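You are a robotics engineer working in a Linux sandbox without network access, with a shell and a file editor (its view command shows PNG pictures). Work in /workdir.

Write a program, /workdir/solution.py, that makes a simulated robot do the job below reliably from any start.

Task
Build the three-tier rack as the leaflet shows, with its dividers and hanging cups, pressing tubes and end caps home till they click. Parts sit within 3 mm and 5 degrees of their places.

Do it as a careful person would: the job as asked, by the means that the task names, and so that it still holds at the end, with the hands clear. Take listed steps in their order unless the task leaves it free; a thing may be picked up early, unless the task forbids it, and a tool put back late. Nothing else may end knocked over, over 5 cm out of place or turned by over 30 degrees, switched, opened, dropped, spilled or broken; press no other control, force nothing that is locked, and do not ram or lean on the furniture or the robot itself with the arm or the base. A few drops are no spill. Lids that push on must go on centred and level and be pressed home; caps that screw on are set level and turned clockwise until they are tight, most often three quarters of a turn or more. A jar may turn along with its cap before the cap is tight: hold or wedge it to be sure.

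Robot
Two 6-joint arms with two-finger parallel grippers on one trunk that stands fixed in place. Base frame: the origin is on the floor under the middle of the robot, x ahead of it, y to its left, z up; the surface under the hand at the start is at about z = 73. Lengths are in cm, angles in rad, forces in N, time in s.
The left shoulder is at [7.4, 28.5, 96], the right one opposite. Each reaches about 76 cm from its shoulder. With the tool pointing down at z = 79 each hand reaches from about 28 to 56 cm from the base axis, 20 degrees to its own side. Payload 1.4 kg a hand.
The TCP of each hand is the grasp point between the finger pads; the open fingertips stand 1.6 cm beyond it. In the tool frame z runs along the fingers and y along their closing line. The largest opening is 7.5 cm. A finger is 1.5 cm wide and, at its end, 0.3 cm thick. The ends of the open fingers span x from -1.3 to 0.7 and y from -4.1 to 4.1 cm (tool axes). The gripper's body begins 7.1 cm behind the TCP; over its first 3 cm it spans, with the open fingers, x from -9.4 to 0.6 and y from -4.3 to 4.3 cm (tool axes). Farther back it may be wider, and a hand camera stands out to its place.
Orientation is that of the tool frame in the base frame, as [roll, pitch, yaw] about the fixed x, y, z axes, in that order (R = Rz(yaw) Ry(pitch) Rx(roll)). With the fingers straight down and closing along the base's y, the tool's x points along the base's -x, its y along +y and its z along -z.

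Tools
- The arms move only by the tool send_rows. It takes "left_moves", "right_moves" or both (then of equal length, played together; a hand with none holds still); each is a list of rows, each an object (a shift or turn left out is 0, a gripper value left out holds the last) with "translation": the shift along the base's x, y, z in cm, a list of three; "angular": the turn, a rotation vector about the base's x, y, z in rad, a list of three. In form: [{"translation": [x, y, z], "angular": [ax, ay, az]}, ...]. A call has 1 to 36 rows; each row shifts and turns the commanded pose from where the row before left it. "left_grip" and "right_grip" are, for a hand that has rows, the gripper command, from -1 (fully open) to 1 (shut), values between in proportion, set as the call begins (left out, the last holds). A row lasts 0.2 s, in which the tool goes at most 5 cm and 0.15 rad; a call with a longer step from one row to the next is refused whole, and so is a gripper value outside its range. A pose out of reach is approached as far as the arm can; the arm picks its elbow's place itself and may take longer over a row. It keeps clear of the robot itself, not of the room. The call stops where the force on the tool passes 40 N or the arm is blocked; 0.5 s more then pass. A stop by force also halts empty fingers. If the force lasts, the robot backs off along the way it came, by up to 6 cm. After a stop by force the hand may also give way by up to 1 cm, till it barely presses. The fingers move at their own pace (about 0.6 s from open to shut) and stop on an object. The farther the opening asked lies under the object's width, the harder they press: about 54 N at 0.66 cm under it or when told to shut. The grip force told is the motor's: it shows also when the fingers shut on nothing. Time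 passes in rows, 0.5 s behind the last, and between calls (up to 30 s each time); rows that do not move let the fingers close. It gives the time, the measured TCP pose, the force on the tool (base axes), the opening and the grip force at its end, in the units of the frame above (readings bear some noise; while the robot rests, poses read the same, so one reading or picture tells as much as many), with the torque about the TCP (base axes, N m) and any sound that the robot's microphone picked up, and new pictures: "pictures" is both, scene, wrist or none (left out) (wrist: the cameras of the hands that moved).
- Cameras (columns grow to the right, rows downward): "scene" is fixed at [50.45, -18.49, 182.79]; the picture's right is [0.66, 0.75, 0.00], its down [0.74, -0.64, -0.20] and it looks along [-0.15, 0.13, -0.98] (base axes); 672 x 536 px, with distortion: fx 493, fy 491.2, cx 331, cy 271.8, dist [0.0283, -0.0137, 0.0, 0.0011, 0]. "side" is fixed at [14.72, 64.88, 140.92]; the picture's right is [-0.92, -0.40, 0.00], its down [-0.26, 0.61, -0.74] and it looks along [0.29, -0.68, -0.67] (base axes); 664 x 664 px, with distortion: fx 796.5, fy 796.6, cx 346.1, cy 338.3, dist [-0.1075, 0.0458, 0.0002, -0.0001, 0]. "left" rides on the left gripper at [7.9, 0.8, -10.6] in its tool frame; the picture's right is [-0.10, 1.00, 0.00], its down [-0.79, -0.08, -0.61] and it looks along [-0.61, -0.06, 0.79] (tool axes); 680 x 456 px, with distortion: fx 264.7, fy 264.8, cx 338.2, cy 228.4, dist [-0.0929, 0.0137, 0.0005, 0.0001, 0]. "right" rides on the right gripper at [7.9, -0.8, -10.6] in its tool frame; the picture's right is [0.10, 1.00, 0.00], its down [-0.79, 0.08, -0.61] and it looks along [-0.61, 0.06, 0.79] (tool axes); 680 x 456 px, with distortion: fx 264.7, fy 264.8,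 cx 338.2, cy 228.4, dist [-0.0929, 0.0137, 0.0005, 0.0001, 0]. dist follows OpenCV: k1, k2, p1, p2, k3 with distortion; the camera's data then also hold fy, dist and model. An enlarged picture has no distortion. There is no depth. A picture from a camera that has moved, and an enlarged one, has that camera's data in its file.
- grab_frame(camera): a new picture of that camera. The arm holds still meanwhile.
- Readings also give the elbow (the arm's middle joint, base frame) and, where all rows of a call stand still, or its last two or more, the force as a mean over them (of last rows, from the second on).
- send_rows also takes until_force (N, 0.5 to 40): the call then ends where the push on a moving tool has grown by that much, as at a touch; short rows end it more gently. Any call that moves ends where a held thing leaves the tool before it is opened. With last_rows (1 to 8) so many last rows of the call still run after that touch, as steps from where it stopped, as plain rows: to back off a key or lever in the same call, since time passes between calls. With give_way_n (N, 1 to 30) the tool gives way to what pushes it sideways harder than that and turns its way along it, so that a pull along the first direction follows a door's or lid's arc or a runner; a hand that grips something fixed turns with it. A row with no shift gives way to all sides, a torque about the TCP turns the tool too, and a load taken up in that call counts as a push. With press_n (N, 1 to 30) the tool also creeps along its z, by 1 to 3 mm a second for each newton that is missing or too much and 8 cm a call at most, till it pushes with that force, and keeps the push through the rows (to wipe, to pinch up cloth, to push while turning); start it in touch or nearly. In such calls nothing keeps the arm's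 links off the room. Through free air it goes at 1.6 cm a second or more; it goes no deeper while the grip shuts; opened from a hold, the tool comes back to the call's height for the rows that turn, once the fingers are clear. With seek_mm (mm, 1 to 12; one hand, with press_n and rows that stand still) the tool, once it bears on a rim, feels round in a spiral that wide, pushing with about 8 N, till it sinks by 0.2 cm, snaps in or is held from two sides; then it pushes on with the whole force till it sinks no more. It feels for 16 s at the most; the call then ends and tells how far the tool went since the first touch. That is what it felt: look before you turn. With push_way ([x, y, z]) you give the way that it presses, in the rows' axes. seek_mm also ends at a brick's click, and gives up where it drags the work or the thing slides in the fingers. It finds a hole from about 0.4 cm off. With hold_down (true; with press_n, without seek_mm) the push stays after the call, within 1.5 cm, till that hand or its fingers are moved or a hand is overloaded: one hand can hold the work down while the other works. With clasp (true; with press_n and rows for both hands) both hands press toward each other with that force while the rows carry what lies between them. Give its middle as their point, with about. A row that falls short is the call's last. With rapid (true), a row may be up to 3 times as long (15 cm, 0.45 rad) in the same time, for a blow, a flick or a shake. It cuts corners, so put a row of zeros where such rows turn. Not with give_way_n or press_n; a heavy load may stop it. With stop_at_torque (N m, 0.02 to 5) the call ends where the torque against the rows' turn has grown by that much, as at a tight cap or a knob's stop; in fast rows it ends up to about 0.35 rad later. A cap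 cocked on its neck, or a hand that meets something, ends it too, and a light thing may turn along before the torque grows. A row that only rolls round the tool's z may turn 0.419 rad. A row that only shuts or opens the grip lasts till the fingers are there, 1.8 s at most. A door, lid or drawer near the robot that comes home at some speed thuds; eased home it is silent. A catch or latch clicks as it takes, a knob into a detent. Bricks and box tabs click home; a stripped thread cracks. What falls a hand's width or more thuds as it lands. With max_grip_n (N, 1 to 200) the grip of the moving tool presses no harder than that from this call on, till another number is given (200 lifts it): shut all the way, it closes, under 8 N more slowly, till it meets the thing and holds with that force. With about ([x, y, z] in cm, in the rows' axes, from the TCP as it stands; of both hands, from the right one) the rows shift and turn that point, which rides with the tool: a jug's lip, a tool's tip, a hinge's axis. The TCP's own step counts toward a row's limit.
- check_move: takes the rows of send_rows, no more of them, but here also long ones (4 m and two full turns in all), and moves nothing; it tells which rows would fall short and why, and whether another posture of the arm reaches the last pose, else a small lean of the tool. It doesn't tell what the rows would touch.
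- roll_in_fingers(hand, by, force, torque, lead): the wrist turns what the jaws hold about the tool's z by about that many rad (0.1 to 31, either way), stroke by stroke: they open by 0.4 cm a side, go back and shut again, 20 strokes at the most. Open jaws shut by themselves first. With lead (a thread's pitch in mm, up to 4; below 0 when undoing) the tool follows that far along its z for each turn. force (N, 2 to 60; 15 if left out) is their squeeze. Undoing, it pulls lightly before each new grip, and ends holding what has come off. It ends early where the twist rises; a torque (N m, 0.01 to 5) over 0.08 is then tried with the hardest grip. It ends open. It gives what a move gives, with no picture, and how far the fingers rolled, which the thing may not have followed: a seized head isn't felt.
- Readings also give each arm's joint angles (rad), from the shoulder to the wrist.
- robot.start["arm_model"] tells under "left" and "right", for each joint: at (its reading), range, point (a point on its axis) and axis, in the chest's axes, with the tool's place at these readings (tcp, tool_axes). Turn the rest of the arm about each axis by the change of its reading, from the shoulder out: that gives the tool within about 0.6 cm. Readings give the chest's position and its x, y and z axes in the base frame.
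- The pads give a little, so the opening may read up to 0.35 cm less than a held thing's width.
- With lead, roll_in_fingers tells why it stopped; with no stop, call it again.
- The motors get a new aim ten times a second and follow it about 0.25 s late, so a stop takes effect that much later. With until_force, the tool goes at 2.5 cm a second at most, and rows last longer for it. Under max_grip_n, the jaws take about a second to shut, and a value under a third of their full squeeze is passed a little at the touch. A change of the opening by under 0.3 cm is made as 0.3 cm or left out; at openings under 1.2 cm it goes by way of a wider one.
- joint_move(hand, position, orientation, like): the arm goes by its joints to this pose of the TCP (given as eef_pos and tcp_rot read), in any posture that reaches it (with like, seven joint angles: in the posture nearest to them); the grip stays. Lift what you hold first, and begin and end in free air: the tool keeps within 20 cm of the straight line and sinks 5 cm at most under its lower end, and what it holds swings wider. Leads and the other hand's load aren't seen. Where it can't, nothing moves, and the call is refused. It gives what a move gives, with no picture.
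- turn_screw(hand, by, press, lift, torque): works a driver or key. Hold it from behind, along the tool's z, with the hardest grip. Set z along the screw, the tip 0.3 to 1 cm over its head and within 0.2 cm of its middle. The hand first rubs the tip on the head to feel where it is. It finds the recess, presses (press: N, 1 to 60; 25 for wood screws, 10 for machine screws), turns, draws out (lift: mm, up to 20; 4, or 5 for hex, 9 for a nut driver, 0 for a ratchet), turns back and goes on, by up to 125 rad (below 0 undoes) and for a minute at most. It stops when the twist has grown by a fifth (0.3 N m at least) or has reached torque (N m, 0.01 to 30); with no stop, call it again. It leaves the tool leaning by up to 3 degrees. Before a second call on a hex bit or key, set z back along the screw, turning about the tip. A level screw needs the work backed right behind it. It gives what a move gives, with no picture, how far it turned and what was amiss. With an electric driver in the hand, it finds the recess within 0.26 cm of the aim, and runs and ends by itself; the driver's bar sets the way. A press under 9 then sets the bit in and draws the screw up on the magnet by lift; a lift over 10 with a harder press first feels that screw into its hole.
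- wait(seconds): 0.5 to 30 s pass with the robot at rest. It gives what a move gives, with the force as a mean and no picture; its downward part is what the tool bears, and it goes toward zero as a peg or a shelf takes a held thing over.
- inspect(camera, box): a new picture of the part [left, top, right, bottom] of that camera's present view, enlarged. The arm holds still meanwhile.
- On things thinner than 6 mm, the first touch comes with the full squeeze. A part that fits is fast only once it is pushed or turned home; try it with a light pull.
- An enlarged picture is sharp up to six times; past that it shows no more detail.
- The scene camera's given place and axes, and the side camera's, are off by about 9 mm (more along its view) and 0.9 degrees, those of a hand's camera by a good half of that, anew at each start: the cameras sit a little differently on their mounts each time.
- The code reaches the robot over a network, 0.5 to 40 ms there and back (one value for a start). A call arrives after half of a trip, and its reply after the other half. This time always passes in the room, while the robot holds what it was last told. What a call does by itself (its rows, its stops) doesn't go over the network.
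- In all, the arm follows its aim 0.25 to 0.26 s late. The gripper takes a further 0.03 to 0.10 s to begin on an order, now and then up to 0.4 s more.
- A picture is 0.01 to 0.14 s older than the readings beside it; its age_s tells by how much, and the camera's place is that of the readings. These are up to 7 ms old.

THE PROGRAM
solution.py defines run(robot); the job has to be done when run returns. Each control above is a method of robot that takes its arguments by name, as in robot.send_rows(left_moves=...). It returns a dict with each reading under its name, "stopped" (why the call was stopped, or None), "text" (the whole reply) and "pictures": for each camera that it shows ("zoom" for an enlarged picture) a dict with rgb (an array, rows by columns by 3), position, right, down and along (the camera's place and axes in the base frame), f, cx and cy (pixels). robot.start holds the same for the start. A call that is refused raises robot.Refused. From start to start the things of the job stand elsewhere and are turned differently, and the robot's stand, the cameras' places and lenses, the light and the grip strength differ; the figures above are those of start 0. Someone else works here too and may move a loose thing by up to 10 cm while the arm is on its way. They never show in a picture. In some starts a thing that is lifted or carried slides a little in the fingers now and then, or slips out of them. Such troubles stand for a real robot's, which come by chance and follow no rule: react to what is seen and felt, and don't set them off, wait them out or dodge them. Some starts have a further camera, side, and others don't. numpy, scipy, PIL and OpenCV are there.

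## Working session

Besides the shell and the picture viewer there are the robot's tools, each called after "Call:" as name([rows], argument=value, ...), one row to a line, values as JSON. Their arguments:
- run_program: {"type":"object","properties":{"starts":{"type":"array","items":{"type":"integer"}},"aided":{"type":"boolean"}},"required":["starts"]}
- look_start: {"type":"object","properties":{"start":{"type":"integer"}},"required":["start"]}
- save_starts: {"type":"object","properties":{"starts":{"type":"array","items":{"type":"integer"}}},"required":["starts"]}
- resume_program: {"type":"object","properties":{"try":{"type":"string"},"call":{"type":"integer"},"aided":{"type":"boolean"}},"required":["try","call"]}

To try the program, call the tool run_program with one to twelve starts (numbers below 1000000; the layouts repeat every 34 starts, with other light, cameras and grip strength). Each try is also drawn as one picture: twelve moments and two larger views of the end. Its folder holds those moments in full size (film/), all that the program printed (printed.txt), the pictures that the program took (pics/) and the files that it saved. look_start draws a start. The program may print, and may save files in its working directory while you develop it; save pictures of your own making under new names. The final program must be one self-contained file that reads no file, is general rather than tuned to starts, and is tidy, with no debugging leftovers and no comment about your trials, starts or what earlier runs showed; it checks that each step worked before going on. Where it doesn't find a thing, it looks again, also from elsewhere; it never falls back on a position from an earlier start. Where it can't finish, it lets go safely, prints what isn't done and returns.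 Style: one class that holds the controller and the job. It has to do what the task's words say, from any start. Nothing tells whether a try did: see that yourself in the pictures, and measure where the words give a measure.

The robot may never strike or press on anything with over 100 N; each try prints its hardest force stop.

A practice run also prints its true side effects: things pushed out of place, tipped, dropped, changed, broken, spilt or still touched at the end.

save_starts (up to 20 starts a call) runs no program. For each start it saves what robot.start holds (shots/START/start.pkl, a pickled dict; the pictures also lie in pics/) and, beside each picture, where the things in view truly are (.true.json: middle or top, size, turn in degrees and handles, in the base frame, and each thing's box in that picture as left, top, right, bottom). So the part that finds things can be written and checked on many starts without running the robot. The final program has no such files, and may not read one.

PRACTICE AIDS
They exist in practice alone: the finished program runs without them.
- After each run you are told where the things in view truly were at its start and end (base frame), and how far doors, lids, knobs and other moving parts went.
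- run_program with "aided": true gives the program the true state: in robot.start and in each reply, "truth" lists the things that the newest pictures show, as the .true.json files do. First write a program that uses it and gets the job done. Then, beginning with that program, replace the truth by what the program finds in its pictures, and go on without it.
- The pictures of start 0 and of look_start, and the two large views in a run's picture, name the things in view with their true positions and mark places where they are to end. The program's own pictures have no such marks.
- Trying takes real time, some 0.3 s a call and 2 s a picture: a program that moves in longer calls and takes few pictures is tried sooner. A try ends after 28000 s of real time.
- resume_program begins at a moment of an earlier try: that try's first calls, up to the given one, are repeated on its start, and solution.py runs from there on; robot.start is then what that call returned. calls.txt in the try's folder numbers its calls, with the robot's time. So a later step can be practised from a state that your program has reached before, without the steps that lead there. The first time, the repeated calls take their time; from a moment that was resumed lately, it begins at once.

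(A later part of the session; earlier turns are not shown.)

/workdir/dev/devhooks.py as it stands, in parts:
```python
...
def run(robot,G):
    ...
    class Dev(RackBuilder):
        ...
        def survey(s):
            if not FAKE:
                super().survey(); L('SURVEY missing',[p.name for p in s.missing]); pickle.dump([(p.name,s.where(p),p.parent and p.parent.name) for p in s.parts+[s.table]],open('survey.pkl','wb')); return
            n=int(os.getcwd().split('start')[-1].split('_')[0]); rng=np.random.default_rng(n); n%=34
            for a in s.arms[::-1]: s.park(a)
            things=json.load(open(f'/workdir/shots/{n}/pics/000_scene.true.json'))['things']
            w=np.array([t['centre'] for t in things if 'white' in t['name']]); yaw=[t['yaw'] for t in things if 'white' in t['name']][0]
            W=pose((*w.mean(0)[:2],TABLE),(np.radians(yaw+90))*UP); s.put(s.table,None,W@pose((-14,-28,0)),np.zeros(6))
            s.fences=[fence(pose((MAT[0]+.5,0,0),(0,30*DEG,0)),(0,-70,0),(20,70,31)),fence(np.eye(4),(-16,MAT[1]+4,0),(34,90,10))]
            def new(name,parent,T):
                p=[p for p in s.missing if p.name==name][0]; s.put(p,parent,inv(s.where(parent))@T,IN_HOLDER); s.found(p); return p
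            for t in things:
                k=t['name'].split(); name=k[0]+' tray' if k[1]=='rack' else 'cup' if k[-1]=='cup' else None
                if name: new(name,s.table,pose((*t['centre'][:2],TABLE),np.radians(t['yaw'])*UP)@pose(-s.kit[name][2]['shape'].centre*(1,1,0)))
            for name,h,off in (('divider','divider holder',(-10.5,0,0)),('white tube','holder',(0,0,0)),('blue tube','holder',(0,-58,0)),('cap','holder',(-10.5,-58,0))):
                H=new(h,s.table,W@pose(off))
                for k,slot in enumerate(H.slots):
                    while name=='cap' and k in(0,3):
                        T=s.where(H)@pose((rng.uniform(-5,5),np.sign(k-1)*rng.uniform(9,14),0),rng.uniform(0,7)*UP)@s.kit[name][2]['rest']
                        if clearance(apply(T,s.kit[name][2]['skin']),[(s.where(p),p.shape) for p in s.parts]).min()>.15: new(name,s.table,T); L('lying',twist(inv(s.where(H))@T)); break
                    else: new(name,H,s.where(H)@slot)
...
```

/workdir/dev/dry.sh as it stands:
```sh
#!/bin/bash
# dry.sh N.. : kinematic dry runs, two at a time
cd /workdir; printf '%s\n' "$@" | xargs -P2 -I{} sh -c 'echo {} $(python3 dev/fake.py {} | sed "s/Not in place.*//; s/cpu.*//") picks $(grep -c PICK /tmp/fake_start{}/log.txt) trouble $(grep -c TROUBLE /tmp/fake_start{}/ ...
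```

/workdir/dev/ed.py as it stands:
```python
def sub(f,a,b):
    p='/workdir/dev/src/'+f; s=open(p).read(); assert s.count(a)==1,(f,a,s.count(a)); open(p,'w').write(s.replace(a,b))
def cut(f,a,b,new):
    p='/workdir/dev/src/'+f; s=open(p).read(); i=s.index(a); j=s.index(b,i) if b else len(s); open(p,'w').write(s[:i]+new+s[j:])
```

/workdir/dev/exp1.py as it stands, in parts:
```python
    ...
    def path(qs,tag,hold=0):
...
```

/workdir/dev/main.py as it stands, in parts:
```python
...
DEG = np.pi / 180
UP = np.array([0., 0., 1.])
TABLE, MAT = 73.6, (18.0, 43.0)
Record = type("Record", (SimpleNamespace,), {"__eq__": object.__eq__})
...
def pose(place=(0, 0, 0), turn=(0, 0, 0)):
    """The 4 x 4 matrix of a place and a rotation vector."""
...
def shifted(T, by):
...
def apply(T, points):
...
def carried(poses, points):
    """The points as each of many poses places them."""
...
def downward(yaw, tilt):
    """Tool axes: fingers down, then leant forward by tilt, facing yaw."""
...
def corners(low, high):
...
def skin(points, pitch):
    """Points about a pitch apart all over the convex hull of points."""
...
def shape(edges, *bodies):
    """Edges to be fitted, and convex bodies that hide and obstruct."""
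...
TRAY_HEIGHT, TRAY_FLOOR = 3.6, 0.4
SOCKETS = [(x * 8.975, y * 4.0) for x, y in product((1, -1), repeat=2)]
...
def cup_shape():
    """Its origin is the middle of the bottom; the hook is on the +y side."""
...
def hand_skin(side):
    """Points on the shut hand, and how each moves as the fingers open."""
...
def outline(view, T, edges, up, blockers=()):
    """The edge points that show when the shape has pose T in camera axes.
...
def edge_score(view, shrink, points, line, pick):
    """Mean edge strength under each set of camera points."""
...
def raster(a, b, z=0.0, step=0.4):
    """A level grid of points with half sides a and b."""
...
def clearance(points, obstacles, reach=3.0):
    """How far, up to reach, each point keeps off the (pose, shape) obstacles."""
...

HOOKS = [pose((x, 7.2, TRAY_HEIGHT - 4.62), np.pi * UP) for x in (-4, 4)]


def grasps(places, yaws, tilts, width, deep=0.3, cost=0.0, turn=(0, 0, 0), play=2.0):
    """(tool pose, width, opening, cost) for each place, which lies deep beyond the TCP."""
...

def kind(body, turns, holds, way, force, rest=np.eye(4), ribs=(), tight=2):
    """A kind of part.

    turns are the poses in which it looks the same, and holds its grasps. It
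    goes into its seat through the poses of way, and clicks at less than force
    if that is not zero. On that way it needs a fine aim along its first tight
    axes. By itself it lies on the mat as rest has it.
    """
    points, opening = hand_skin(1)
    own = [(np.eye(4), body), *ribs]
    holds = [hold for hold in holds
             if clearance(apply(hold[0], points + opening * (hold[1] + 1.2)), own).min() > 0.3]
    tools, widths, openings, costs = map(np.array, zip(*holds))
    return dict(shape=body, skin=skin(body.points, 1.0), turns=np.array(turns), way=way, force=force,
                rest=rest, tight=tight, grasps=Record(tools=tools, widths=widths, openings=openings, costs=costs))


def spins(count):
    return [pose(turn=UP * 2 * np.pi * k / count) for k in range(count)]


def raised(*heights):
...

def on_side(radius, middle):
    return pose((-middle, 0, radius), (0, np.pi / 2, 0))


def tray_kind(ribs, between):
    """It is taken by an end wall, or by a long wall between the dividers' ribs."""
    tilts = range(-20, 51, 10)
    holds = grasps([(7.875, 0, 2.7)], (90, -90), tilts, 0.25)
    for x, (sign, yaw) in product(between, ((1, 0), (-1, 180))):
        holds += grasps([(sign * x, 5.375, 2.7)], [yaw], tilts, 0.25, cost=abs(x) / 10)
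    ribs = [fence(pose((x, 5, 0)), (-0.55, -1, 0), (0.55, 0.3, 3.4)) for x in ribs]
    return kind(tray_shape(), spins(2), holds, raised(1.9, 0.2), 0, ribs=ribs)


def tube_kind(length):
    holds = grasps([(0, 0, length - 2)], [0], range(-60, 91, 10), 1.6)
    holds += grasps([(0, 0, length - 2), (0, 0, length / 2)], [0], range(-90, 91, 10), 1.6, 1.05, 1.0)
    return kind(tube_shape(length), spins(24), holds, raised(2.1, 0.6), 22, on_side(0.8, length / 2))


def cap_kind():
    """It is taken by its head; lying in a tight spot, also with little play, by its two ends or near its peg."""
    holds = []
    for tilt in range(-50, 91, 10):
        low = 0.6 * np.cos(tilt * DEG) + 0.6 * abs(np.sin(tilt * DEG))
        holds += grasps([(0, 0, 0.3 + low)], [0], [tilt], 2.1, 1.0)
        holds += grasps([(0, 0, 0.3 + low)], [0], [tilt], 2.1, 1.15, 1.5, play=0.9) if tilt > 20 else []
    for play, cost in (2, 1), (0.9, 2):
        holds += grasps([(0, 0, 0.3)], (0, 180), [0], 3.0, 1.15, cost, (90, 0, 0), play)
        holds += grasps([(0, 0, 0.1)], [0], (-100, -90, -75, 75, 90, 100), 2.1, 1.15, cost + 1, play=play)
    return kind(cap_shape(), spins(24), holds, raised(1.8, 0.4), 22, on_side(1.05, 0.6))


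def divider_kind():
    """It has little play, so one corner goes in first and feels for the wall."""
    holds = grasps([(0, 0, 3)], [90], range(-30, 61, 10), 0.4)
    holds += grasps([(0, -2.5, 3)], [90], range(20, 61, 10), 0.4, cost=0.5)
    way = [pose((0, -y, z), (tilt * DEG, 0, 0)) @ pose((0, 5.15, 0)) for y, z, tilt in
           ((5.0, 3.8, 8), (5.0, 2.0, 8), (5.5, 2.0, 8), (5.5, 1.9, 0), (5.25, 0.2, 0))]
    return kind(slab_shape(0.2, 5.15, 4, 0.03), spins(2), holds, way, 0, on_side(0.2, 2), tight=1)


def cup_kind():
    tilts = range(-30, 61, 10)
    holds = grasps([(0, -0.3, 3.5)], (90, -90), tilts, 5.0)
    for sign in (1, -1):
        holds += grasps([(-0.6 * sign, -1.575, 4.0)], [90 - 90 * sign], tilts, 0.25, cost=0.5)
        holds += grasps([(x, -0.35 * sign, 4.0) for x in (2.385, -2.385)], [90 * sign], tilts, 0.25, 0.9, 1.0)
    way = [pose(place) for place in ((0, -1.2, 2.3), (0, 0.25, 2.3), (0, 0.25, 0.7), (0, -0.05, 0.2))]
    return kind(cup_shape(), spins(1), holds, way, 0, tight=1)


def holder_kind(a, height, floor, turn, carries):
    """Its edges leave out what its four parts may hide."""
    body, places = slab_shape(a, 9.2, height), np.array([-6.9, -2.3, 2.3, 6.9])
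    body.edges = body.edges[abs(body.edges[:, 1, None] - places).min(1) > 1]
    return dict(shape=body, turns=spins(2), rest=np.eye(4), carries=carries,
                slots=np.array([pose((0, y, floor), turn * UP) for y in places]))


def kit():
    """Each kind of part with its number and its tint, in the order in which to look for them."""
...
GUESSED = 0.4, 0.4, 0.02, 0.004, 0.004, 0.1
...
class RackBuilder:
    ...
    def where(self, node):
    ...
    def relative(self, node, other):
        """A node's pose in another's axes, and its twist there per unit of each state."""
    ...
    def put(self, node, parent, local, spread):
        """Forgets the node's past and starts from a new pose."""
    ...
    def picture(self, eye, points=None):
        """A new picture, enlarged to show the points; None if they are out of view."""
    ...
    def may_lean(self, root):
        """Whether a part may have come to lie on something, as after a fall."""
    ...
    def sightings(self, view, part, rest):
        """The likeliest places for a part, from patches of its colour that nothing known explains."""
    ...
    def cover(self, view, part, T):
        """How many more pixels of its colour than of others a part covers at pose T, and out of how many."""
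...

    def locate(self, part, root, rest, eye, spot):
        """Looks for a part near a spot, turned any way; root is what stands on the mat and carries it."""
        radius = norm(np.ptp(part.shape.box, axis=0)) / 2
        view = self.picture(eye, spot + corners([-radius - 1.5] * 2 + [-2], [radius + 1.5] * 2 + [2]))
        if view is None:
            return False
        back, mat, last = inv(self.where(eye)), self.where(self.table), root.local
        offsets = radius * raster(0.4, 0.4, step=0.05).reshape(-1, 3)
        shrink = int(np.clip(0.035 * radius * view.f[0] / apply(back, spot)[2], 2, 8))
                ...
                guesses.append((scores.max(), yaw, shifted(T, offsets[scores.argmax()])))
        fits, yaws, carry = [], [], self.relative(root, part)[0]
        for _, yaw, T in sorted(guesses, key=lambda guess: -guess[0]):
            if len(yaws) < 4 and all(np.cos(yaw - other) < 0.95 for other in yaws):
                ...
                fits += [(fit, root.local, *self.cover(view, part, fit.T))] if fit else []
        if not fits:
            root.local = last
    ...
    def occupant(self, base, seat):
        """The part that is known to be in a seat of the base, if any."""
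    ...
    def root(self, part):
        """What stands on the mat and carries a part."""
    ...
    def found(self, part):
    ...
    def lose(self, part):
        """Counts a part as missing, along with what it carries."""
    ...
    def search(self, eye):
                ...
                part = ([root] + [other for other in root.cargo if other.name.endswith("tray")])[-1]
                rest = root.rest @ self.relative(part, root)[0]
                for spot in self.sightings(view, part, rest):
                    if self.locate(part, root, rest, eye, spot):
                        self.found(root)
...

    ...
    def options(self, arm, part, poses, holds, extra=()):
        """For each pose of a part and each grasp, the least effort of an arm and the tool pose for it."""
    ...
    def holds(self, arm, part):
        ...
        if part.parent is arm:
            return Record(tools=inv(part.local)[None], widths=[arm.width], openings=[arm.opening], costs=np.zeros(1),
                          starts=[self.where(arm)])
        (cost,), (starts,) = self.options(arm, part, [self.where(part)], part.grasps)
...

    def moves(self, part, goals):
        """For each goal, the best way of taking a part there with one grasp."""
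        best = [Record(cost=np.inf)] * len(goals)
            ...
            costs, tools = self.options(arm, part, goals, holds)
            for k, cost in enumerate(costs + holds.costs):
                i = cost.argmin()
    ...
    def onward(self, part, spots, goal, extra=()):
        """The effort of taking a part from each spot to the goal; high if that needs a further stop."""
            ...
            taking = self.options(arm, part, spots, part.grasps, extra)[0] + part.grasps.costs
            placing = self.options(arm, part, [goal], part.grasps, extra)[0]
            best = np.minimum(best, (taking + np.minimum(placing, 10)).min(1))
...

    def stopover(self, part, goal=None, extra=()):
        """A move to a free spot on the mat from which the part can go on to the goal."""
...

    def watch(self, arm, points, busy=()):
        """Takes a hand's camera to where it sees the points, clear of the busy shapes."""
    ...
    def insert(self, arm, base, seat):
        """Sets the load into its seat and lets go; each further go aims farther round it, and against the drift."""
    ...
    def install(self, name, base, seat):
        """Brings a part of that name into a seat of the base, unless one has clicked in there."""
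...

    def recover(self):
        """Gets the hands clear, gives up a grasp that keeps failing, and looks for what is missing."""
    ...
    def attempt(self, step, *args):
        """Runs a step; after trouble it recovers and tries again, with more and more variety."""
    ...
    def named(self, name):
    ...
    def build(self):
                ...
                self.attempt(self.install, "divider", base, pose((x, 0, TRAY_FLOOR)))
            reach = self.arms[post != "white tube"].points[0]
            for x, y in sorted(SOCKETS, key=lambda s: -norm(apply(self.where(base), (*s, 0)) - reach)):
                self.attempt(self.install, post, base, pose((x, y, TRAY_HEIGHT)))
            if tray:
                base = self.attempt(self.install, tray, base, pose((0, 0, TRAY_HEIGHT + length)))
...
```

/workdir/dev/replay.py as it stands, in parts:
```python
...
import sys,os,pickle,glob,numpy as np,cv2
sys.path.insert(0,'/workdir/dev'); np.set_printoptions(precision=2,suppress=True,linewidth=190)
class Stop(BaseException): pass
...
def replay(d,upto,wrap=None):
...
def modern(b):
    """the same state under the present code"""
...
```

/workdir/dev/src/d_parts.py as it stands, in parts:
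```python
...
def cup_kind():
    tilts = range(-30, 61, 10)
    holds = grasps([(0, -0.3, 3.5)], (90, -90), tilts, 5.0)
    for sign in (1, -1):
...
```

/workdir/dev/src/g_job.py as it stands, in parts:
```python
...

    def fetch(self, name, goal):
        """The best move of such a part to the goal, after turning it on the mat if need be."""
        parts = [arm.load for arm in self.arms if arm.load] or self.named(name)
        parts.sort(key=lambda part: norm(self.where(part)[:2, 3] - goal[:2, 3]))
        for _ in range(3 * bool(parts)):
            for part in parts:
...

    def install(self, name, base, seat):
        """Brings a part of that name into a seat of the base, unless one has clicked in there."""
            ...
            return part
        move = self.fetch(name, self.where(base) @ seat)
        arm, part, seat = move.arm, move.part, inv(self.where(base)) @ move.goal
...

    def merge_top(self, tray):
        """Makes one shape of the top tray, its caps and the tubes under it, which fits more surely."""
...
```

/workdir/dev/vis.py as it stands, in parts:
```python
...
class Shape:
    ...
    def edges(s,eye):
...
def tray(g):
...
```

View /tmp/g.jpg

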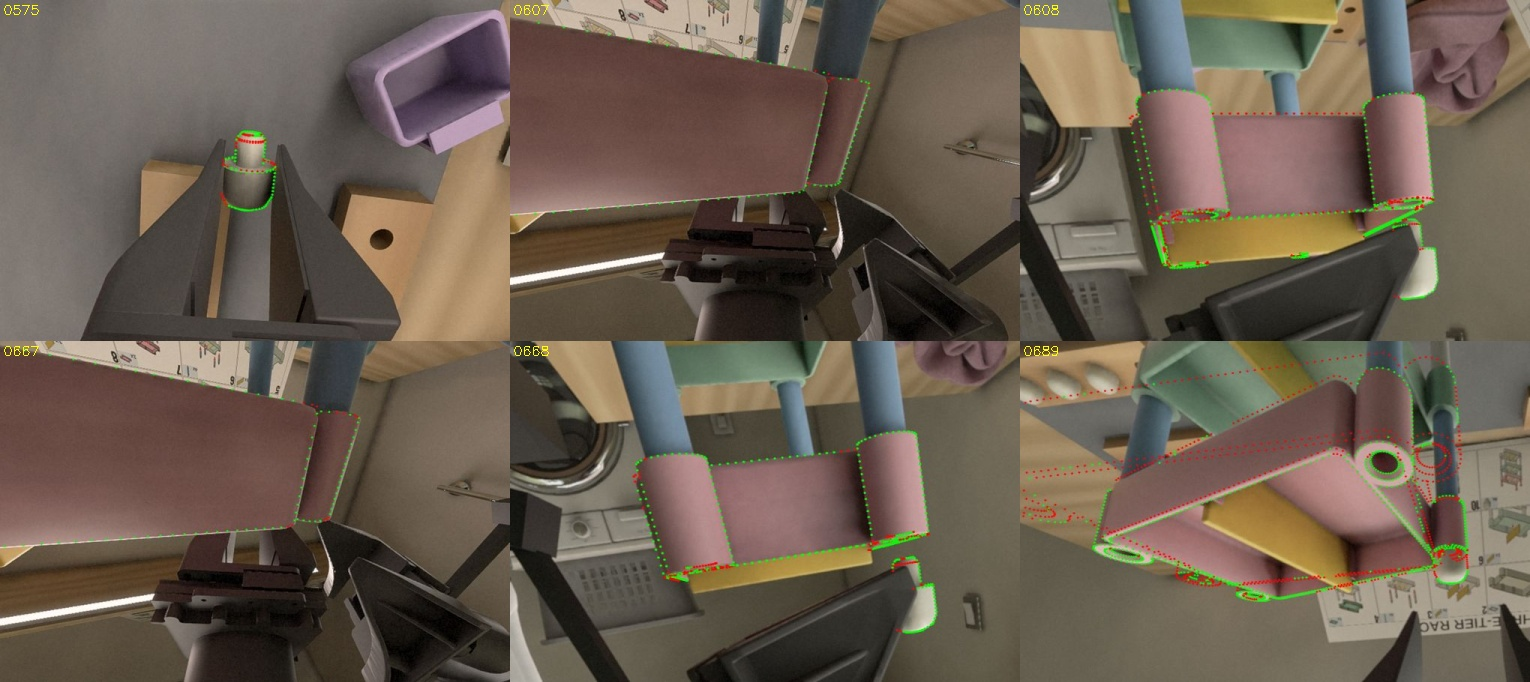

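```bash
cd /workdir; python3 - <<'E'
import sys; sys.path.insert(0,'dev')
from ed import *
f='d_parts.py'
cut(f,'def kind(','def spins(','''def resting(body, *turns):
    """The poses in which a body lies on the mat's origin, one for each rotation vector in degrees."""
    poses = [pose(turn=np.multiply(turn, DEG)) for turn in turns]
    return np.array([shifted(T, -np.r_[apply(T, body.centre)[:2], apply(T, body.points)[:, 2].min()]) for T in poses])


def kind(body, turns, holds, way, force, rests=((0, 0, 0),), ribs=(), tight=2, spare=()):
    """A kind of part.

    turns are the poses in which it looks the same, and holds its grasps; the
    spare ones only serve to move it about. It goes into its seat through the
    poses of way, and clicks at less than force if that is not zero. On that
    way it needs a fine aim along its first tight axes. By itself it lies on
    the mat as the first of rests has it, and after a fall as any of them.
    """
    points, opening = hand_skin(1)
    own = [(np.eye(4), body), *ribs]
    holds = [(*hold, bar) for group, bar in ((holds, 0), (spare, np.inf)) for hold in group
             if clearance(apply(hold[0], points + opening * (hold[1] + 1.2)), own).min() > 0.3]
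    fields = zip(("tools", "widths", "openings", "costs", "bars"), map(np.array, zip(*holds)))
    return dict(shape=body, skin=skin(body.points, 1.0), turns=np.array(turns), way=way, force=force,
                rests=resting(body, *rests), tight=tight, grasps=Record(**dict(fields)))


''')
cut(f,'def on_side(','def tray_kind','')
sub(f,'on_side(0.8, length / 2))','ON_SIDE)')
sub(f,'raised(1.8, 0.4), 22, on_side(1.05, 0.6))','raised(1.8, 0.4), 22, ON_SIDE, spare=spare)')
sub(f,'way, 0, on_side(0.2, 2), tight=1)','way, 0, ON_SIDE, tight=1)')
sub(f,'for x in (-4, 4)]\n','for x in (-4, 4)]\nON_SIDE = [(0, 90, 0)]\n')
sub(f,'''    holds = []
    for tilt in range(-50, 91, 10):''','''    holds, spare = [], []
    for tilt in range(-50, 91, 10):''')
sub(f,'''        holds += grasps([(0, 0, 0.3)], (0, 180)''','''        spare += grasps([(0, 0, 0.3)], (0, 180)''')
sub(f,'''        holds += grasps([(0, 0, 0.1)], [0]''','''        spare += grasps([(0, 0, 0.1)], [0]''')
sub(f,'''def cup_kind():
    tilts = range(-30, 61, 10)
''','''def cup_kind():
    """It is taken across its body or by a wall; after a fall, aslant so that the hand can turn it up."""
    tilts, slants = range(-30, 61, 10), [sign * tilt for sign in (1, -1) for tilt in (40, 46, 52, 90, 128, 134, 140)]
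    spare = grasps([(0, y, z) for y in (-0.7, 0.7) for z in (1.6, 3.3)], (90, -90), slants, 5.0)
    spare += grasps([(x, 0, z) for x in (-1.6, 1.6) for z in (1.0, 1.8)], (0, 180), slants, 3.38)
    spare = [(*hold[:3], 2.0) for hold in spare]
''')
sub(f,'''    return kind(cup_shape(), spins(1), holds, way, 0, tight=1)''','''    rests = (0, 0, 0), (90, 0, 0), (0, 90, 0), (0, -90, 0), (-76.6, 0, 0), (174.5, 0, 0)
    return kind(cup_shape(), spins(1), holds, way, 0, rests, tight=1, spare=spare)''')
sub(f,'turns=spins(2), rest=np.eye(4), carries=carries,','turns=spins(2), rests=resting(body, (0, 0, 0)), carries=carries,')

f='f_find.py'
cut(f,'    def locate(','        if not fits:','''    def guesses(self, view, part, rest, spot, radius):
        """The poses near a spot, each turned another way, at which a resting part meets the most edges."""
        back, scored = inv(self.where(view.eye)), []
        offsets = radius * raster(0.4, 0.4, step=0.05).reshape(-1, 3)
        shrink = int(np.clip(0.035 * radius * view.f[0] / apply(back, spot)[2], 2, 8))
        last = np.arctan2(*self.root(part).local[1::-1, 0])
        for yaw in np.arange(-90, 90 if len(part.turns) == 2 else 270, 10) * DEG + last:
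            T = self.where(self.table) @ pose(turn=yaw * UP) @ rest
            T = shifted(T, (spot - apply(T, part.shape.centre)) * (1, 1, 0))
            line = outline(view, back @ T, part.shape.edges, T[2, :3], [(back @ T, part.shape.solids)])
            if len(line.points) > 25:
                pick = slice(None, None, len(line.points) // 150 + 1)
                points = apply(back, apply(T, line.points[pick]) + offsets[:, None])
                scores = edge_score(view, shrink, points, line, pick)
                scored.append((scores.max(), yaw, shifted(T, offsets[scores.argmax()])))
        best = {}
        for _, yaw, T in sorted(scored, key=lambda guess: -guess[0]):
            if all(np.cos(yaw - other) < 0.95 for other in best):
                best[yaw] = T
        return list(best.values())[:4]

    def locate(self, part, root, rests, eye, spot):
        """Looks for a part near a spot, turned any way; root is what stands on the mat and carries it."""
        radius = norm(np.ptp(part.shape.box, axis=0)) / 2
        view = self.picture(eye, spot + corners([-radius - 1.5] * 2 + [-2], [radius + 1.5] * 2 + [2]))
        if view is None:
            return False
        mat, last, carry = self.where(self.table), root.local, self.relative(root, part)[0]
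        fits, root.parent = [], self.table
        for T in [T for rest in rests for T in self.guesses(view, part, rest, spot, radius)]:
            self.put(root, self.table, inv(mat) @ T @ carry, GUESSED)
            fit = self.fit(view, part)
            fits += [(fit, root.local, *self.cover(view, part, fit.T))] if fit else []
''')
sub(f,'''                rest = root.rest @ self.relative(part, root)[0]
                for spot in self.sightings(view, part, rest):
                    if self.locate(part, root, rest, eye, spot):''','''                rests = root.rests[:None if self.may_lean(root) else 1] @ self.relative(part, root)[0]
                for spot in self.sightings(view, part, rests[0]):
                    if self.locate(part, root, rests, eye, spot):''')
sub(f,'''        last = np.arctan2(*self.root(part).local[1::-1, 0])
        for yaw in np.arange(-90, 90 if len(part.turns) == 2 else 270, 10) * DEG + last:
''','''        for yaw in np.arange(-90, 90 if len(part.turns) == 2 else 270, 10) * DEG:
''')
sub(f,'fits, root.parent = [], self.table\n','fits, facing = [], pose(turn=np.arctan2(*last[1::-1, 0]) * UP)\n')
sub(f,'for rest in rests for T in self.guesses(view, part, rest, spot, radius)]','for rest in facing @ rests for T in self.guesses(view, part, rest, spot, radius)]')

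f='g_job.py'
sub(f,'''widths=[arm.width], openings=[arm.opening], costs=np.zeros(1),
                          starts=[self.where(arm)])''','''widths=[arm.width], openings=[arm.opening], costs=np.zeros(1),
                          bars=0, starts=[self.where(arm)])''')
sub(f,'''    def moves(self, part, goals):
        """For each goal, the best way of taking a part there with one grasp."""''','''    def moves(self, part, goals, seating=True):
        """For each goal, the best way of taking a part there with one grasp; a spare one won't do for seating."""''')
sub(f,'enumerate(costs + holds.costs):','enumerate(costs + holds.costs + (holds.bars if seating else 0)):')
sub(f,'placing = self.options(arm, part, [goal], part.grasps, extra)[0]','placing = self.options(arm, part, [goal], part.grasps, extra)[0] + part.grasps.bars')
cut(f,'    def stopover(','    def watch(','''    def spots(self, part, rest, extra):
        """Random poses in which a part can rest on the mat, each with how tight it is there."""
        places = self.rng.uniform(-1, 1, (2000, 3)) * (*MAT, np.pi)
        spots = np.array([pose((x, y, 0), yaw * UP) for x, y, yaw in places]) @ rest
        spots = spots[(abs(carried(spots, part.shape.box)[..., :2]) < np.subtract(MAT, 1)).all((1, 2))]
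        spots = self.where(self.table) @ spots
        others = [(self.where(p), p.shape) for p in self.parts if p is not part] + list(extra)
        room = clearance(carried(spots, part.skin[::3]), others, 4).min(1)
        keep = np.flatnonzero(room > np.clip(room.max() - 1, 1, 2.6))[:800 // len(part.turns)]
        return spots[keep], (4 - room[keep]) / 2

    def stopover(self, part, goal=None, extra=()):
        """A move to a free spot on the mat from which the part can go on to the goal."""
        for rest in part.rests:
            spots, costs = self.spots(part, rest, extra)
            moves = self.moves(part, spots, False) if len(spots) else []
            costs += [move.cost for move in moves]
            best = [i for i in np.argsort(costs)[:200 // len(part.turns) + 20] if costs[i] < np.inf]
            costs = costs[best]
            if best and goal is not None:
                costs += self.onward(part, spots[best], goal, extra)
            if (costs < np.inf).any():
                return moves[best[costs.argmin()]]
        if self.variety > 0.8 and part.parent is self.table:
            self.lose(part)
        raise RuntimeError(f"no grasp takes the {part.name} to its place")

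''')
sub(f,'''    def recover(self):''','''    def plug(self, name, base):
        """Fills a further socket of a tray: the farthest from the arm, or the easiest for a part that lies."""
        shoulder = self.arms[name != "white tube"].points[0]
        seats = [pose((*socket, TRAY_HEIGHT)) for socket in SOCKETS]
        seats = [seat for seat in seats if not getattr(self.occupant(base, seat), "done", False)]
        if seats:
            goals = self.where(base) @ seats
            costs = -norm(goals[:, :3, 3] - shoulder, axis=1) / 1000
            lying = [self.moves(part, goals) for part in self.named(name) if part.parent is self.table]
            costs += np.min([[move.cost for move in moves] for moves in lying] + [[100] * len(seats)], 0)
            self.install(name, base, seats[costs.argmin()])

    def recover(self):''')
sub(f,'''            reach = self.arms[post != "white tube"].points[0]
            for x, y in sorted(SOCKETS, key=lambda s: -norm(apply(self.where(base), (*s, 0)) - reach)):
                self.attempt(self.install, post, base, pose((x, y, TRAY_HEIGHT)))
''','''            for _ in SOCKETS:
                self.attempt(self.plug, post, base)
''')
E
grep -n "rest\b" dev/src/*.py | cut -c1-150; sed -i "s/s.kit\[name\]\[2\]\['rest'\]/s.kit[name][2]['rests'][0]/" dev/devhooks.py; dev/build.sh; cd dev; python3 -c "
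import main as M,numpy as np
k=M.kit()
for n in k:
    g=k[n][2].get('grasps')
    if g: print(n,len(g.costs),(g.bars>0).sum())
print(k['cup'][2]['rests'].round(2)[:,:3,3], k['cap'][2]['rests'].round(2), k['holder'][2]['rests'])"
```

```text
dev/src/e_core.py:346:    def send(self, arm, aims, rest=0, **options):
dev/src/e_core.py:348:        rows = self.rows(arm, aims) + [STILL] * rest
dev/src/e_core.py:392:        self.send(arm, aims, rest=1)
dev/src/e_core.py:423:        self.send(arm, aims + arm.sag, rest=1)
dev/src/e_core.py:457:        self.send(arm, self.legs(arm, [q + torque / STIFFNESS], 0.7), rest=1)
dev/src/f_find.py:43:    def sightings(self, view, part, rest):
dev/src/f_find.py:46:        box = apply(rest, part.shape.box)
dev/src/f_find.py:61:    def guesses(self, view, part, rest, spot, radius):
dev/src/f_find.py:67:            T = self.where(self.table) @ pose(turn=yaw * UP) @ rest
dev/src/f_find.py:89:        for T in [T for rest in facing @ rests for T in self.guesses(view, part, rest, spot, radius)]:
dev/src/g_job.py:68:    def spots(self, part, rest, extra):
dev/src/g_job.py:69:        """Random poses in which a part can rest on the mat, each with how tight it is there."""
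dev/src/g_job.py:71:        spots = np.array([pose((x, y, 0), yaw * UP) for x, y, yaw in places]) @ rest
dev/src/g_job.py:81:        for rest in part.rests:
dev/src/g_job.py:82:            spots, costs = self.spots(part, rest, extra)
green tray 44 0
pink tray 44 0
cream tray 24 0
cup 202 164
divider 15 0
blue tube 54 0
white tube 54 0
cap 38 16
[[ 0.   -0.36  0.  ]
 [ 0.    2.42  1.69]
 [-2.42 -0.36  2.5 ]
 [ 2.42 -0.36  2.5 ]
 [ 0.   -2.44  1.64]
 [ 0.    0.59  4.68]] [[[ 0.    0.    1.   -0.3 ]
  [ 0.    1.    0.    0.  ]
  [-1.    0.    0.    1.05]
  [ 0.    0.    0.    1.  ]]] [[[1. 0. 0. 0.]
  [0. 1. 0. 0.]
  [0. 0. 1. 0.]
  [0. 0. 0. 1.]]]
```

```bash
cd /workdir; python3 - <<'E'
import sys; sys.path.insert(0,'dev')
from ed import *
f='g_job.py'
cut(f,'    def plug(','    def recover(','')
sub(f,'''            for _ in SOCKETS:
                self.attempt(self.plug, post, base)
''','''            seats = [pose((*socket, TRAY_HEIGHT)) for socket in SOCKETS]
            shoulder = self.arms[post != "white tube"].points[0]
            self.install_lying(post, base, seats)
            for seat in sorted(seats, key=lambda seat: -norm((self.where(base) @ seat)[:3, 3] - shoulder)):
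                self.attempt(self.install, post, base, seat)
''')
sub(f,'''    def merge_top(self''','''    def install_lying(self, name, base, seats):
        """Brings each such part that lies on the mat to the seat that is easiest for it."""
        for part in self.named(name):
            if part.parent is self.table:
                free = [seat for seat in seats if not self.occupant(base, seat)]
                costs = [move.cost for move in self.moves(part, self.where(base) @ free)]
                if min(costs) < np.inf:
                    self.attempt(self.install, name, base, free[np.argmin(costs)], part)

    def merge_top(self''')
sub(f,'''    def fetch(self, name, goal):
        """The best move of such a part to the goal, after turning it on the mat if need be."""
        parts = [arm.load for arm in self.arms if arm.load] or self.named(name)
        parts.sort(key=lambda part: norm(self.where(part)[:2, 3] - goal[:2, 3]))
''','''    def fetch(self, name, goal, favourite=None):
        """The best move of such a part to the goal, after turning it on the mat if need be."""
        def rank(part):
            way = goal[:3, 3] - self.where(part)[:3, 3]
            return norm(way) > 1.5, part is not favourite, norm(way[:2])

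        parts = sorted([arm.load for arm in self.arms if arm.load] or self.named(name), key=rank)
''')
sub(f,'def install(self, name, base, seat):','def install(self, name, base, seat, favourite=None):')
sub(f,'move = self.fetch(name, self.where(base) @ seat)','move = self.fetch(name, self.where(base) @ seat, favourite)')
E
dev/build.sh; time dev/dry.sh 1 3 4 5 8 12 13 14; for n in 1 3 4 5 8 12 13 14; do echo; grep "INSERT cap\|PICK cap" /tmp/fake_start$n/log.txt | sed 's/strain.*cost/cost/; s/ to .*//; s/strain.*//' | awk '{$1="";print}' | tr -s ' ' | cut -c1-110 | head -7; done 2>&1 | head -64
```

```text
1 picks 25 trouble 0;3 picks 25 trouble 0;4 picks 24 trouble 0;5 picks 25 trouble 0;8 picks 24 trouble 0;12 picks 25 trouble 0;13 picks 23 trouble 0;14 picks 24 trouble 0;
 57 PICK cap right [ 44.986 -19.441 75.8 ] z [ 0. 0. -1.] cost 2.522 w 3.0
 663 PICK cap right [ 41.21 -42.812 75.59 ] z [-0.182 -0.289 -0.94 ] cost 1.846 w 2.1
 674 INSERT cap right [ 37.093 -9.218 103.314] z [ 0.908 0.243 -0.342]
 703 PICK cap right [ 39.837 -27.317 77.188] z [ 0.663 -0.383 -0.643] cost 1.66 w 2.1
 714 INSERT cap right [ 37.259 8.776 103.687] z [ 0.74 0.198 -0.643]
 743 PICK cap right [ 40.179 -32.857 77.311] z [ 0.321 0.557 -0.766] cost 1.411 w 2.1
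 756 INSERT cap right [ 29.445 8.655 103.813] z [ 0.557 0.321 -0.766]

 49 PICK cap left [47.188 -9.181 75.646] z [ 0.237 -0.44 -0.866] cost 2.383 w 3.0
 597 PICK cap right [ 48.078 -31.608 75.744] z [ 0.018 0.308 -0.951] cost 4.377 w 2.1
 610 INSERT cap right [ 39.898 -5.908 103.094] z [ 0.951 0.255 -0.174]
 638 PICK cap right [32.147 21.84 75.744] z [ 0.172 0.256 -0.951] cost 6.423 w 2.1
 660 INSERT cap right [ 39.897 12.042 103.097] z [ 0.951 0.255 -0.174]
 685 PICK cap right [ 51.288 -19.018 77.188] z [ 0.185 0.743 -0.643] cost 1.544 w 2.1
 698 INSERT cap right [ 32.33 11.953 103.687] z [ 0.663 0.383 -0.643]

 583 PICK cap right [ 45.671 -46.102 75.635] z [-0.148 -0.091 -0.985] cost 2.644 w 2.1
 594 INSERT cap right [ 37.049 -10.23 103.064] z [ 0.951 0.255 -0.174]
 624 PICK cap right [ 40.117 -33.363 77.188] z [ 0.383 0.663 -0.643] cost 1.684 w 2.1
 636 INSERT cap right [ 37.255 7.775 103.687] z [ 0.74 0.198 -0.643]
 664 PICK cap right [ 40.334 -36.679 77.311] z [ 0.166 -0.621 -0.766] cost 1.375 w 2.1
 678 INSERT cap right [ 29.448 7.656 103.813] z [ 0.557 0.321 -0.766]
 697 PICK cap right [ 36.164 -23.224 75.761] z [ 0.125 0.226 -0.966] cost 2.289 w 3.0

 586 PICK cap right [ 52.22 -43.708 75.416] z [ 0.574 0.289 -0.766] cost 3.466 w 2.1
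 596 INSERT cap right [ 31.76 -9.777 103.689] z [ 0.74 -0.198 -0.643]
 631 PICK cap right [ 50.302 -28.44 77.188] z [ 0.198 0.74 -0.643] cost 1.636 w 2.1
 645 INSERT cap right [ 39.759 7.777 103.688] z [ 0.74 0.198 -0.643]
 676 PICK cap right [ 50.045 -31.845 77.311] z [ 0.455 -0.455 -0.766] cost 1.38 w 2.1
 687 INSERT cap right [ 31.944 7.654 103.812] z [ 0.557 0.321 -0.766]
 705 PICK cap right [ 55.195 -17.759 75.761] z [ 0.258 0.018 -0.966] cost 2.231 w 3.0

 51 PICK cap right [ 46.917 -10.166 75.416] z [ 0.591 -0.253 -0.766] cost 3.253 w 2.1
 631 PICK cap right [ 42.757 -36.861 75.416] z [ 0.394 -0.508 -0.766] cost 3.609 w 2.1
 644 INSERT cap right [ 30. -10.842 103.689] z [ 0. 0.766 -0.643]
 663 PICK cap right [ 49.595 -11.065 75.416] z [ 0.402 0.502 -0.766] cost 3.624 w 2.1
 676 INSERT cap right [ 38. -10.84 103.687] z [ 0. 0.766 -0.643]
 693 PICK cap right [ 45.202 -22.54 77.188] z [ 0.198 0.74 -0.643] cost 1.636 w 2.1
 707 INSERT cap right [ 37.261 7.677 103.686] z [ 0.74 0.198 -0.643]

 60 PICK cap right [ 37.256 -18.383 75.635] z [ 0.007 -0.173 -0.985] cost 2.554 w 2.1
 642 PICK cap right [ 38.278 -42.656 75.59 ] z [-0.083 -0.332 -0.94 ] cost 1.934 w 2.1
 654 INSERT cap right [ 37.092 -10.218 103.314] z [ 0.908 0.243 -0.342]
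 684 PICK cap right [ 34.876 -36.392 75.59 ] z [-0.293 0.176 -0.94 ] cost 2.271 w 2.1
 695 INSERT cap right [ 29.092 -10.218 103.31 ] z [ 0.908 0.243 -0.342]
 710 PICK cap right [ 40.117 -28.363 77.188] z [ 0.383 0.663 -0.643] cost 1.67 w 2.1
 722 INSERT cap right [ 37.262 7.777 103.688] z [ 0.74 0.198 -0.643]

 618 PICK cap right [ 48.742 -47.796 75.65 ] z [ 0. -0. -1.] cost 3.936 w 2.1
 630 INSERT cap right [ 37.5 -10.892 102.799] z [0.5 0.866 0. ]
 649 PICK cap right [ 50.362 -24.104 75.65 ] z [ 0. -0. -1.] cost 4.437 w 2.1
 661 INSERT cap right [ 29.5 -10.892 102.798] z [0.5 0.866 0. ]
 694 PICK cap right [ 44.347 -31.257 77.188] z [ 0.532 -0.551 -0.643] cost 1.64 w 2.1
 706 INSERT cap right [ 37.258 7.725 103.688] z [ 0.74 0.198 -0.643]
 735 PICK cap right [ 44.468 -36.959 77.311] z [ 0.331 0.551 -0.766] cost 1.376 w 2.1

 51 PICK cap right [ 50.357 -26.753 75.646] z [ 0.321 -0.383 -0.866] cost 2.4 w 3.0
 633 PICK cap right [ 50.332 -51.141 75.744] z [ 0.214 0.222 -0.951] cost 4.43 w 2.1
 648 INSERT cap right [ 36.905 -10.668 103.093] z [ 0.951 0.255 -0.174]
 678 PICK cap right [ 42.688 -25.893 75.635] z [-0.166 0.052 -0.985] cost 2.886 w 2.1
 690 INSERT cap right [ 37.049 7.32 103.068] z [ 0.951 0.255 -0.174]
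 719 PICK cap right [ 46.804 -37.657 77.311] z [ 0.321 0.557 -0.766] cost 1.364 w 2.1
 733 INSERT cap right [ 29.444 7.254 103.814] z [ 0.557 0.321 -0.766]
real	2m10.935s
user	4m5.478s
sys	0m2.026s
```

```bash
cd /workdir; cat > dev/w20.py <<'E'
import sys,pickle,time,os; sys.path.insert(0,'/workdir/dev')
from replay import *
import main as M
b,G=replay('/workdir/runs/030_start203',880)
import types
def conv(o,seen):
    pass
b=modern(b)
cup,=b.missing; tray=[p for p in b.parts if p.name=='pink tray'][0]
tray.shape=[p for p in b.nodes if p is tray][0].shape
seat=(M.pose(turn=np.pi*M.UP*(b.where(tray)[0,1]>0))@M.HOOKS); seat=[s for s in seat if not b.occupant(tray,s)][0]
goal=b.where(tray)@seat; b.found(cup); rng=np.random.default_rng(1)
for a in b.arms: a.load=None
def shift(m):
    b.put(m.part,b.table,np.linalg.inv(b.where(b.table))@m.goal,M.RESTING); steps.append('%s%.1f>%d'%(m.arm.name[0],m.cost,np.argmax([r[2,:3]@m.goal[2,:3] for r in cup.rests])))
b.shift=shift
for k in map(int,sys.argv[1:]):
  for n in range(5):
    spots,c=b.spots(cup,cup.rests[k],()); T=spots[rng.integers(len(spots))]
    b.put(cup,b.table,np.linalg.inv(b.where(b.table))@T,M.RESTING); steps=[]; t=time.time(); b.variety=.29
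    try: m=b.fetch('cup',goal); steps.append('OK %.1f'%m.cost)
    except RuntimeError as e: steps.append('FAIL')
    print(k,T[:2,3],steps,'%.0fs'%(time.time()-t),flush=True)
E
(timeout 560 python3 dev/w20.py 1 2 3 > /tmp/a.txt 2>&1 &  timeout 560 python3 dev/w20.py 4 5 0 > /tmp/b.txt 2>&1; wait); cat /tmp/a.txt /tmp/b.txt
```

```text
1 [36.94 24.94] ['l2.5>1', 'l2.5>1', 'l2.5>1', 'FAIL'] 4s
1 [53.63 15.83] ['l2.7>1', 'l2.6>1', 'l2.6>1', 'FAIL'] 3s
1 [38.08 32.78] ['l2.6>1', 'l2.6>1', 'l2.6>1', 'FAIL'] 3s
1 [ 37.26 -31.17] ['r2.6>1', 'r2.5>1', 'r4.4>0', 'FAIL'] 2s
1 [50.45 -0.17] ['FAIL'] 0s
2 [57.54 10.26] ['l2.2>2', 'l2.1>2', 'l2.1>2', 'FAIL'] 3s
2 [52.89  6.58] ['FAIL'] 0s
2 [45.62 12.06] ['FAIL'] 0s
2 [62.24 -5.78] ['FAIL'] 0s
2 [57.71 18.14] ['FAIL'] 0s
3 [56.33  5.3 ] ['FAIL'] 0s
3 [36.48 34.83] ['l2.2>3', 'l2.2>3', 'l2.2>3', 'FAIL'] 3s
3 [ 37.65 -18.03] ['FAIL'] 0s
3 [ 38.17 -23.82] ['r2.2>3', 'r2.3>3', 'r2.2>3', 'FAIL'] 2s
3 [38.15 23.37] ['l2.1>3', 'l2.2>3', 'l2.3>3', 'FAIL'] 3s
4 [41.4  21.39] ['l0.9>0', 'OK 0.9'] 1s
4 [38.08 25.76] ['OK 1.2'] 0s
4 [31.54 35.98] ['OK 1.3'] 0s
4 [36.92 36.26] ['OK 1.2'] 0s
4 [60.84 -1.1 ] ['r2.0>0', 'OK 1.1'] 1s
5 [40.85 26.87] ['l3.0>1', 'l2.5>1', 'l2.6>1', 'FAIL'] 3s
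5 [39.49 33.59] ['l3.8>3', 'l2.1>3', 'l2.3>3', 'FAIL'] 3s
5 [59.19  4.51] ['FAIL'] 0s
5 [31.09 28.17] ['l4.5>1', 'l2.6>1', 'l2.5>1', 'FAIL'] 3s
5 [33.57 35.95] ['l2.7>1', 'l2.5>1', 'l2.5>1', 'FAIL'] 3s
0 [ 41.51 -24.93] ['OK 1.4'] 0s
0 [48.26  3.21] ['FAIL'] 0s
0 [61.39  0.43] ['FAIL'] 0s
0 [57.67 -7.39] ['FAIL'] 0s
0 [ 37.52 -32.8 ] ['OK 2.3'] 0s
```

```bash
cd /workdir/dev; cat > w21.py <<'E'
import main as M,numpy as np
from main import *
np.set_printoptions(precision=2,suppress=True,linewidth=170)
k=kit()['cup'][2]; body=k['shape']; pts,op=hand_skin(1)
def table(T,o):
    P=apply(T,pts+op*o); return (P[:,2]-.06*np.clip(norm(P-T[:3,3],axis=1)-2.5,0,15)).min()
for h in(1.5,2.5,3.5,4.5):
    ok=[t for t in range(-90,90) if table(shifted(downward(0,t*DEG),h*UP),4)>.2]; print(h,ok[:1],ok[-1:])
C=[]
for t in range(-150,151,4):
    for u in np.arange(-2.1,2.2,.35):
        for z in np.arange(.5,4.6,.4):
            if abs(u)<1.3 : C+=[('body',y,u,z,t,g) for y in(90,-90) for g in grasps([(0,u,z)],[y],[t],5.0)]
            if z<3: C+=[('across',y,u,z,t,g) for y in(0,180) for g in grasps([(u,0,z)],[y],[t],3.38)]
            if z>3.5 and abs(t)<100:
                C+=[('front',y,u,z,t,g) for y in(0,180) for g in grasps([(u,-1.575,z)],[y],[t],.25)]
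                if abs(u)<1.3: C+=[('side',y,u,z,t,g) for y in(90,-90) for g in grasps([(2.385,u,z)],[y],[t],.25,.9)]
print(len(C))
R=np.array([[table(r@c[5][0],c[5][2]) for r in k['rests']] for c in C])
for a,b in((1,0),(2,0),(4,0),(5,1),(5,2),(5,4),(1,2),(2,4)):
    s=np.minimum(R[:,a],R[:,b]); print('rest',a,'->',b); seen={}
    for i in np.argsort(-s)[:4000]:
        c=C[i]
        if s[i]>-.3 and seen.get(c[0],0)<3 and clearance(apply(c[5][0],pts+op*(c[5][1]+1.2)),[(np.eye(4),body)]).min()>.3:
            seen[c[0]]=seen.get(c[0],0)+1; print('  ',c[0],np.array(c[1:5]),R[i,[a,b]])
E
python3 w21.py
```

```text
1.5 [] []
2.5 [-40] [51]
3.5 [-46] [55]
4.5 [-51] [59]
31536
rest 1 -> 0
   body [-90.     1.05   4.1   54.  ] [1.35 1.43]
   body [-90.     1.05   4.5   54.  ] [1.35 1.83]
   body [ 90.     1.05   4.5  -42.  ] [1.34 2.18]
rest 2 -> 0
   front [ 0.   0.   4.5 54. ] [1.2  1.83]
   front [ 0.   0.   4.1 54. ] [1.2  1.43]
   across [180.   -2.1   2.5 -34. ] [1.41 1.15]
   front [ 0.   0.   3.7 54. ] [1.2  1.03]
   across [180.   -2.1   2.1 -34. ] [1.41 0.75]
   across [180.   -2.1   2.1 -38. ] [2.45 0.6 ]
rest 4 -> 0
   body [90.   -1.05  4.5  42.  ] [2.32 3.05]
   body [90.   -1.05  4.5  46.  ] [2.3  3.08]
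   body [-90.    -1.05   4.5  -30.  ] [2.29 3.09]
   side [90.   0.   4.5 42. ] [1.87 3.6 ]
   side [90.   0.   4.5 38. ] [1.58 3.6 ]
   side [90.    0.35  4.5  46.  ] [1.54 3.6 ]
   front [0.  0.  4.5 6. ] [0.92 3.18]
   front [ 0.   -1.05  4.5   6.  ] [0.92 3.18]
   front [ 0.  -0.7  4.5  6. ] [0.92 3.18]
rest 5 -> 1
   body [  90.      1.05    0.5  -126.  ] [2.89 1.35]
   body [  90.      1.05    0.9  -126.  ] [2.49 1.35]
   body [  90.      1.05    1.3  -126.  ] [2.09 1.35]
rest 5 -> 2
   across [ 180.    -2.1    0.5 -130. ] [2.35 2.7 ]
   across [ 180.     -1.75    0.5  -130.  ] [2.35 2.35]
   across [  0.   -2.1   0.5 142. ] [2.1  2.45]
rest 5 -> 4
rest 1 -> 2
rest 2 -> 4
   front [ 0.   -0.35  4.5  50.  ] [0.99 0.27]
   front [ 0.   0.   4.5 50. ] [0.64 0.27]
   front [ 0.    0.35  4.5  50.  ] [0.29 0.27]
```

```bash
cd /workdir; python3 - <<'E'
import sys; sys.path.insert(0,'dev')
from ed import *
f='d_parts.py'
cut(f,'    tilts, slants = ','    holds = grasps([(0, -0.3','''    tilts, spare = range(-30, 61, 10), grasps([(0, -1.575, 4.2)], (0, 180), (46, 54), 0.25, cost=1.5)
    slants = (36, 4.2, 1.5), (44, 4.2, 1.5), (53, 4.2, 1.5), (80, 2.3, 4), (105, 2.3, 4), (128, 0.7, 2), (140, 0.7, 2)
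    for side, sign, (tilt, z, cost) in product((1, -1), (1, -1), slants):
        spare += grasps([(0, 1.05 * side, z)], [-90 * side * sign], [sign * tilt], 5.0, cost=cost)
        spare += grasps([(2 * side, 0, min(z, 2.4))], [90 + 90 * side * sign], [sign * tilt], 3.38, cost=cost)
''')
E
dev/build.sh; sed -i "s/    try: m=b.fetch('cup',goal); steps.append('OK %.1f'%m.cost)/    for v in (.29,.57,.86,1.14,1.43):\n      b.variety=v\n      if cup in b.missing: b.found(cup)\n      try: m=b.fetch('cup',goal); steps.append('OK %.1f'%m.cost); break/; s/    except RuntimeError as e: steps.append('FAIL')/      except RuntimeError as e: steps.append('F')/" dev/w20.py; sed -i 's/for n in range(5)/for n in range(7)/' dev/w20.py
(timeout 560 python3 dev/w20.py 1 2 3 > /tmp/a.txt 2>&1 &  timeout 560 python3 dev/w20.py 4 5 0 > /tmp/b.txt 2>&1; wait); cat /tmp/a.txt /tmp/b.txt | tr -d "'," | cut -c1-170
```

```text
1 [36.94 24.94] [l5.5>1 l2.3>0 OK 1.5] 1s
1 [41.29 20.65] [l3.7>0 OK 1.5] 0s
1 [40.62 30.6 ] [l5.5>1 l2.3>0 OK 1.5] 1s
1 [59.81 14.41] [F F F F F] 1s
1 [30.89 41.61] [l5.5>1 l2.4>0 OK 1.4] 1s
1 [63.16  0.24] [F F F F F] 1s
1 [56.32 -7.08] [F F F F F] 1s
2 [ 37.28 -20.1 ] [F F F F F] 1s
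2 [58.05  0.59] [F F F F F] 1s
2 [52.31  8.88] [F F F F F] 1s
2 [58.62 12.8 ] [F F F F F] 1s
2 [32.61 28.17] [F F F F F] 1s
2 [ 37.16 -26.03] [F F F F F] 1s
2 [48.63 12.57] [F F F F F] 1s
3 [30.23 37.97] [F F F F F] 1s
3 [56.61 13.17] [F F F F F] 1s
3 [31.85 23.86] [F F F F F] 1s
3 [53.84 -4.75] [F F F F F] 1s
3 [42.76 18.15] [F F F F F] 1s
3 [61.68 20.68] [F F F F F] 1s
3 [41.88 18.75] [F F F F F] 1s
4 [41.4  21.39] [l1.0>0 OK 0.8] 0s
4 [ 57.36 -12.51] [F F F F F] 1s
4 [ 40.31 -22.81] [r5.8>4 OK 1.4] 1s
4 [45.04 18.18] [l9.7>4 OK 1.0] 0s
4 [51.58 10.14] [l8.0>4 OK 1.1] 0s
4 [55.3  -0.02] [F F F F F] 1s
4 [61.89  2.15] [F F F F F] 2s
5 [52.59  6.91] [l8.1>1 r3.8>0 OK 1.5] 0s
5 [34.52 36.6 ] [l7.2>1 l2.8>0 OK 1.4] 1s
5 [53.58 11.01] [l8.5>2 l4.1>0 OK 0.9] 1s
5 [48.43 10.9 ] [F F F F l12.5>2 l6.3>2 l3.9>0 F] 2s
5 [ 35.79 -23.31] [r6.3>1 l4.5>0 OK 1.8] 1s
5 [39.87 16.46] [l7.4>2 r2.5>0 OK 1.2] 1s
5 [ 37.76 -32.76] [r7.5>5 r7.7>1 l5.5>1 F l2.3>0 OK 1.3] 2s
0 [56.28 -5.34] [F F F F r4.0>0 OK 1.7] 1s
0 [41.3 32.1] [OK 1.3] 0s
0 [31.99 33.24] [l0.2>0 OK 0.9] 1s
0 [41.39 29.23] [l0.3>0 OK 0.7] 1s
0 [40.42 18.08] [OK 1.4] 0s
0 [ 43.38 -29.54] [OK 1.4] 0s
0 [44.07 20.06] [OK 1.5] 0s
```

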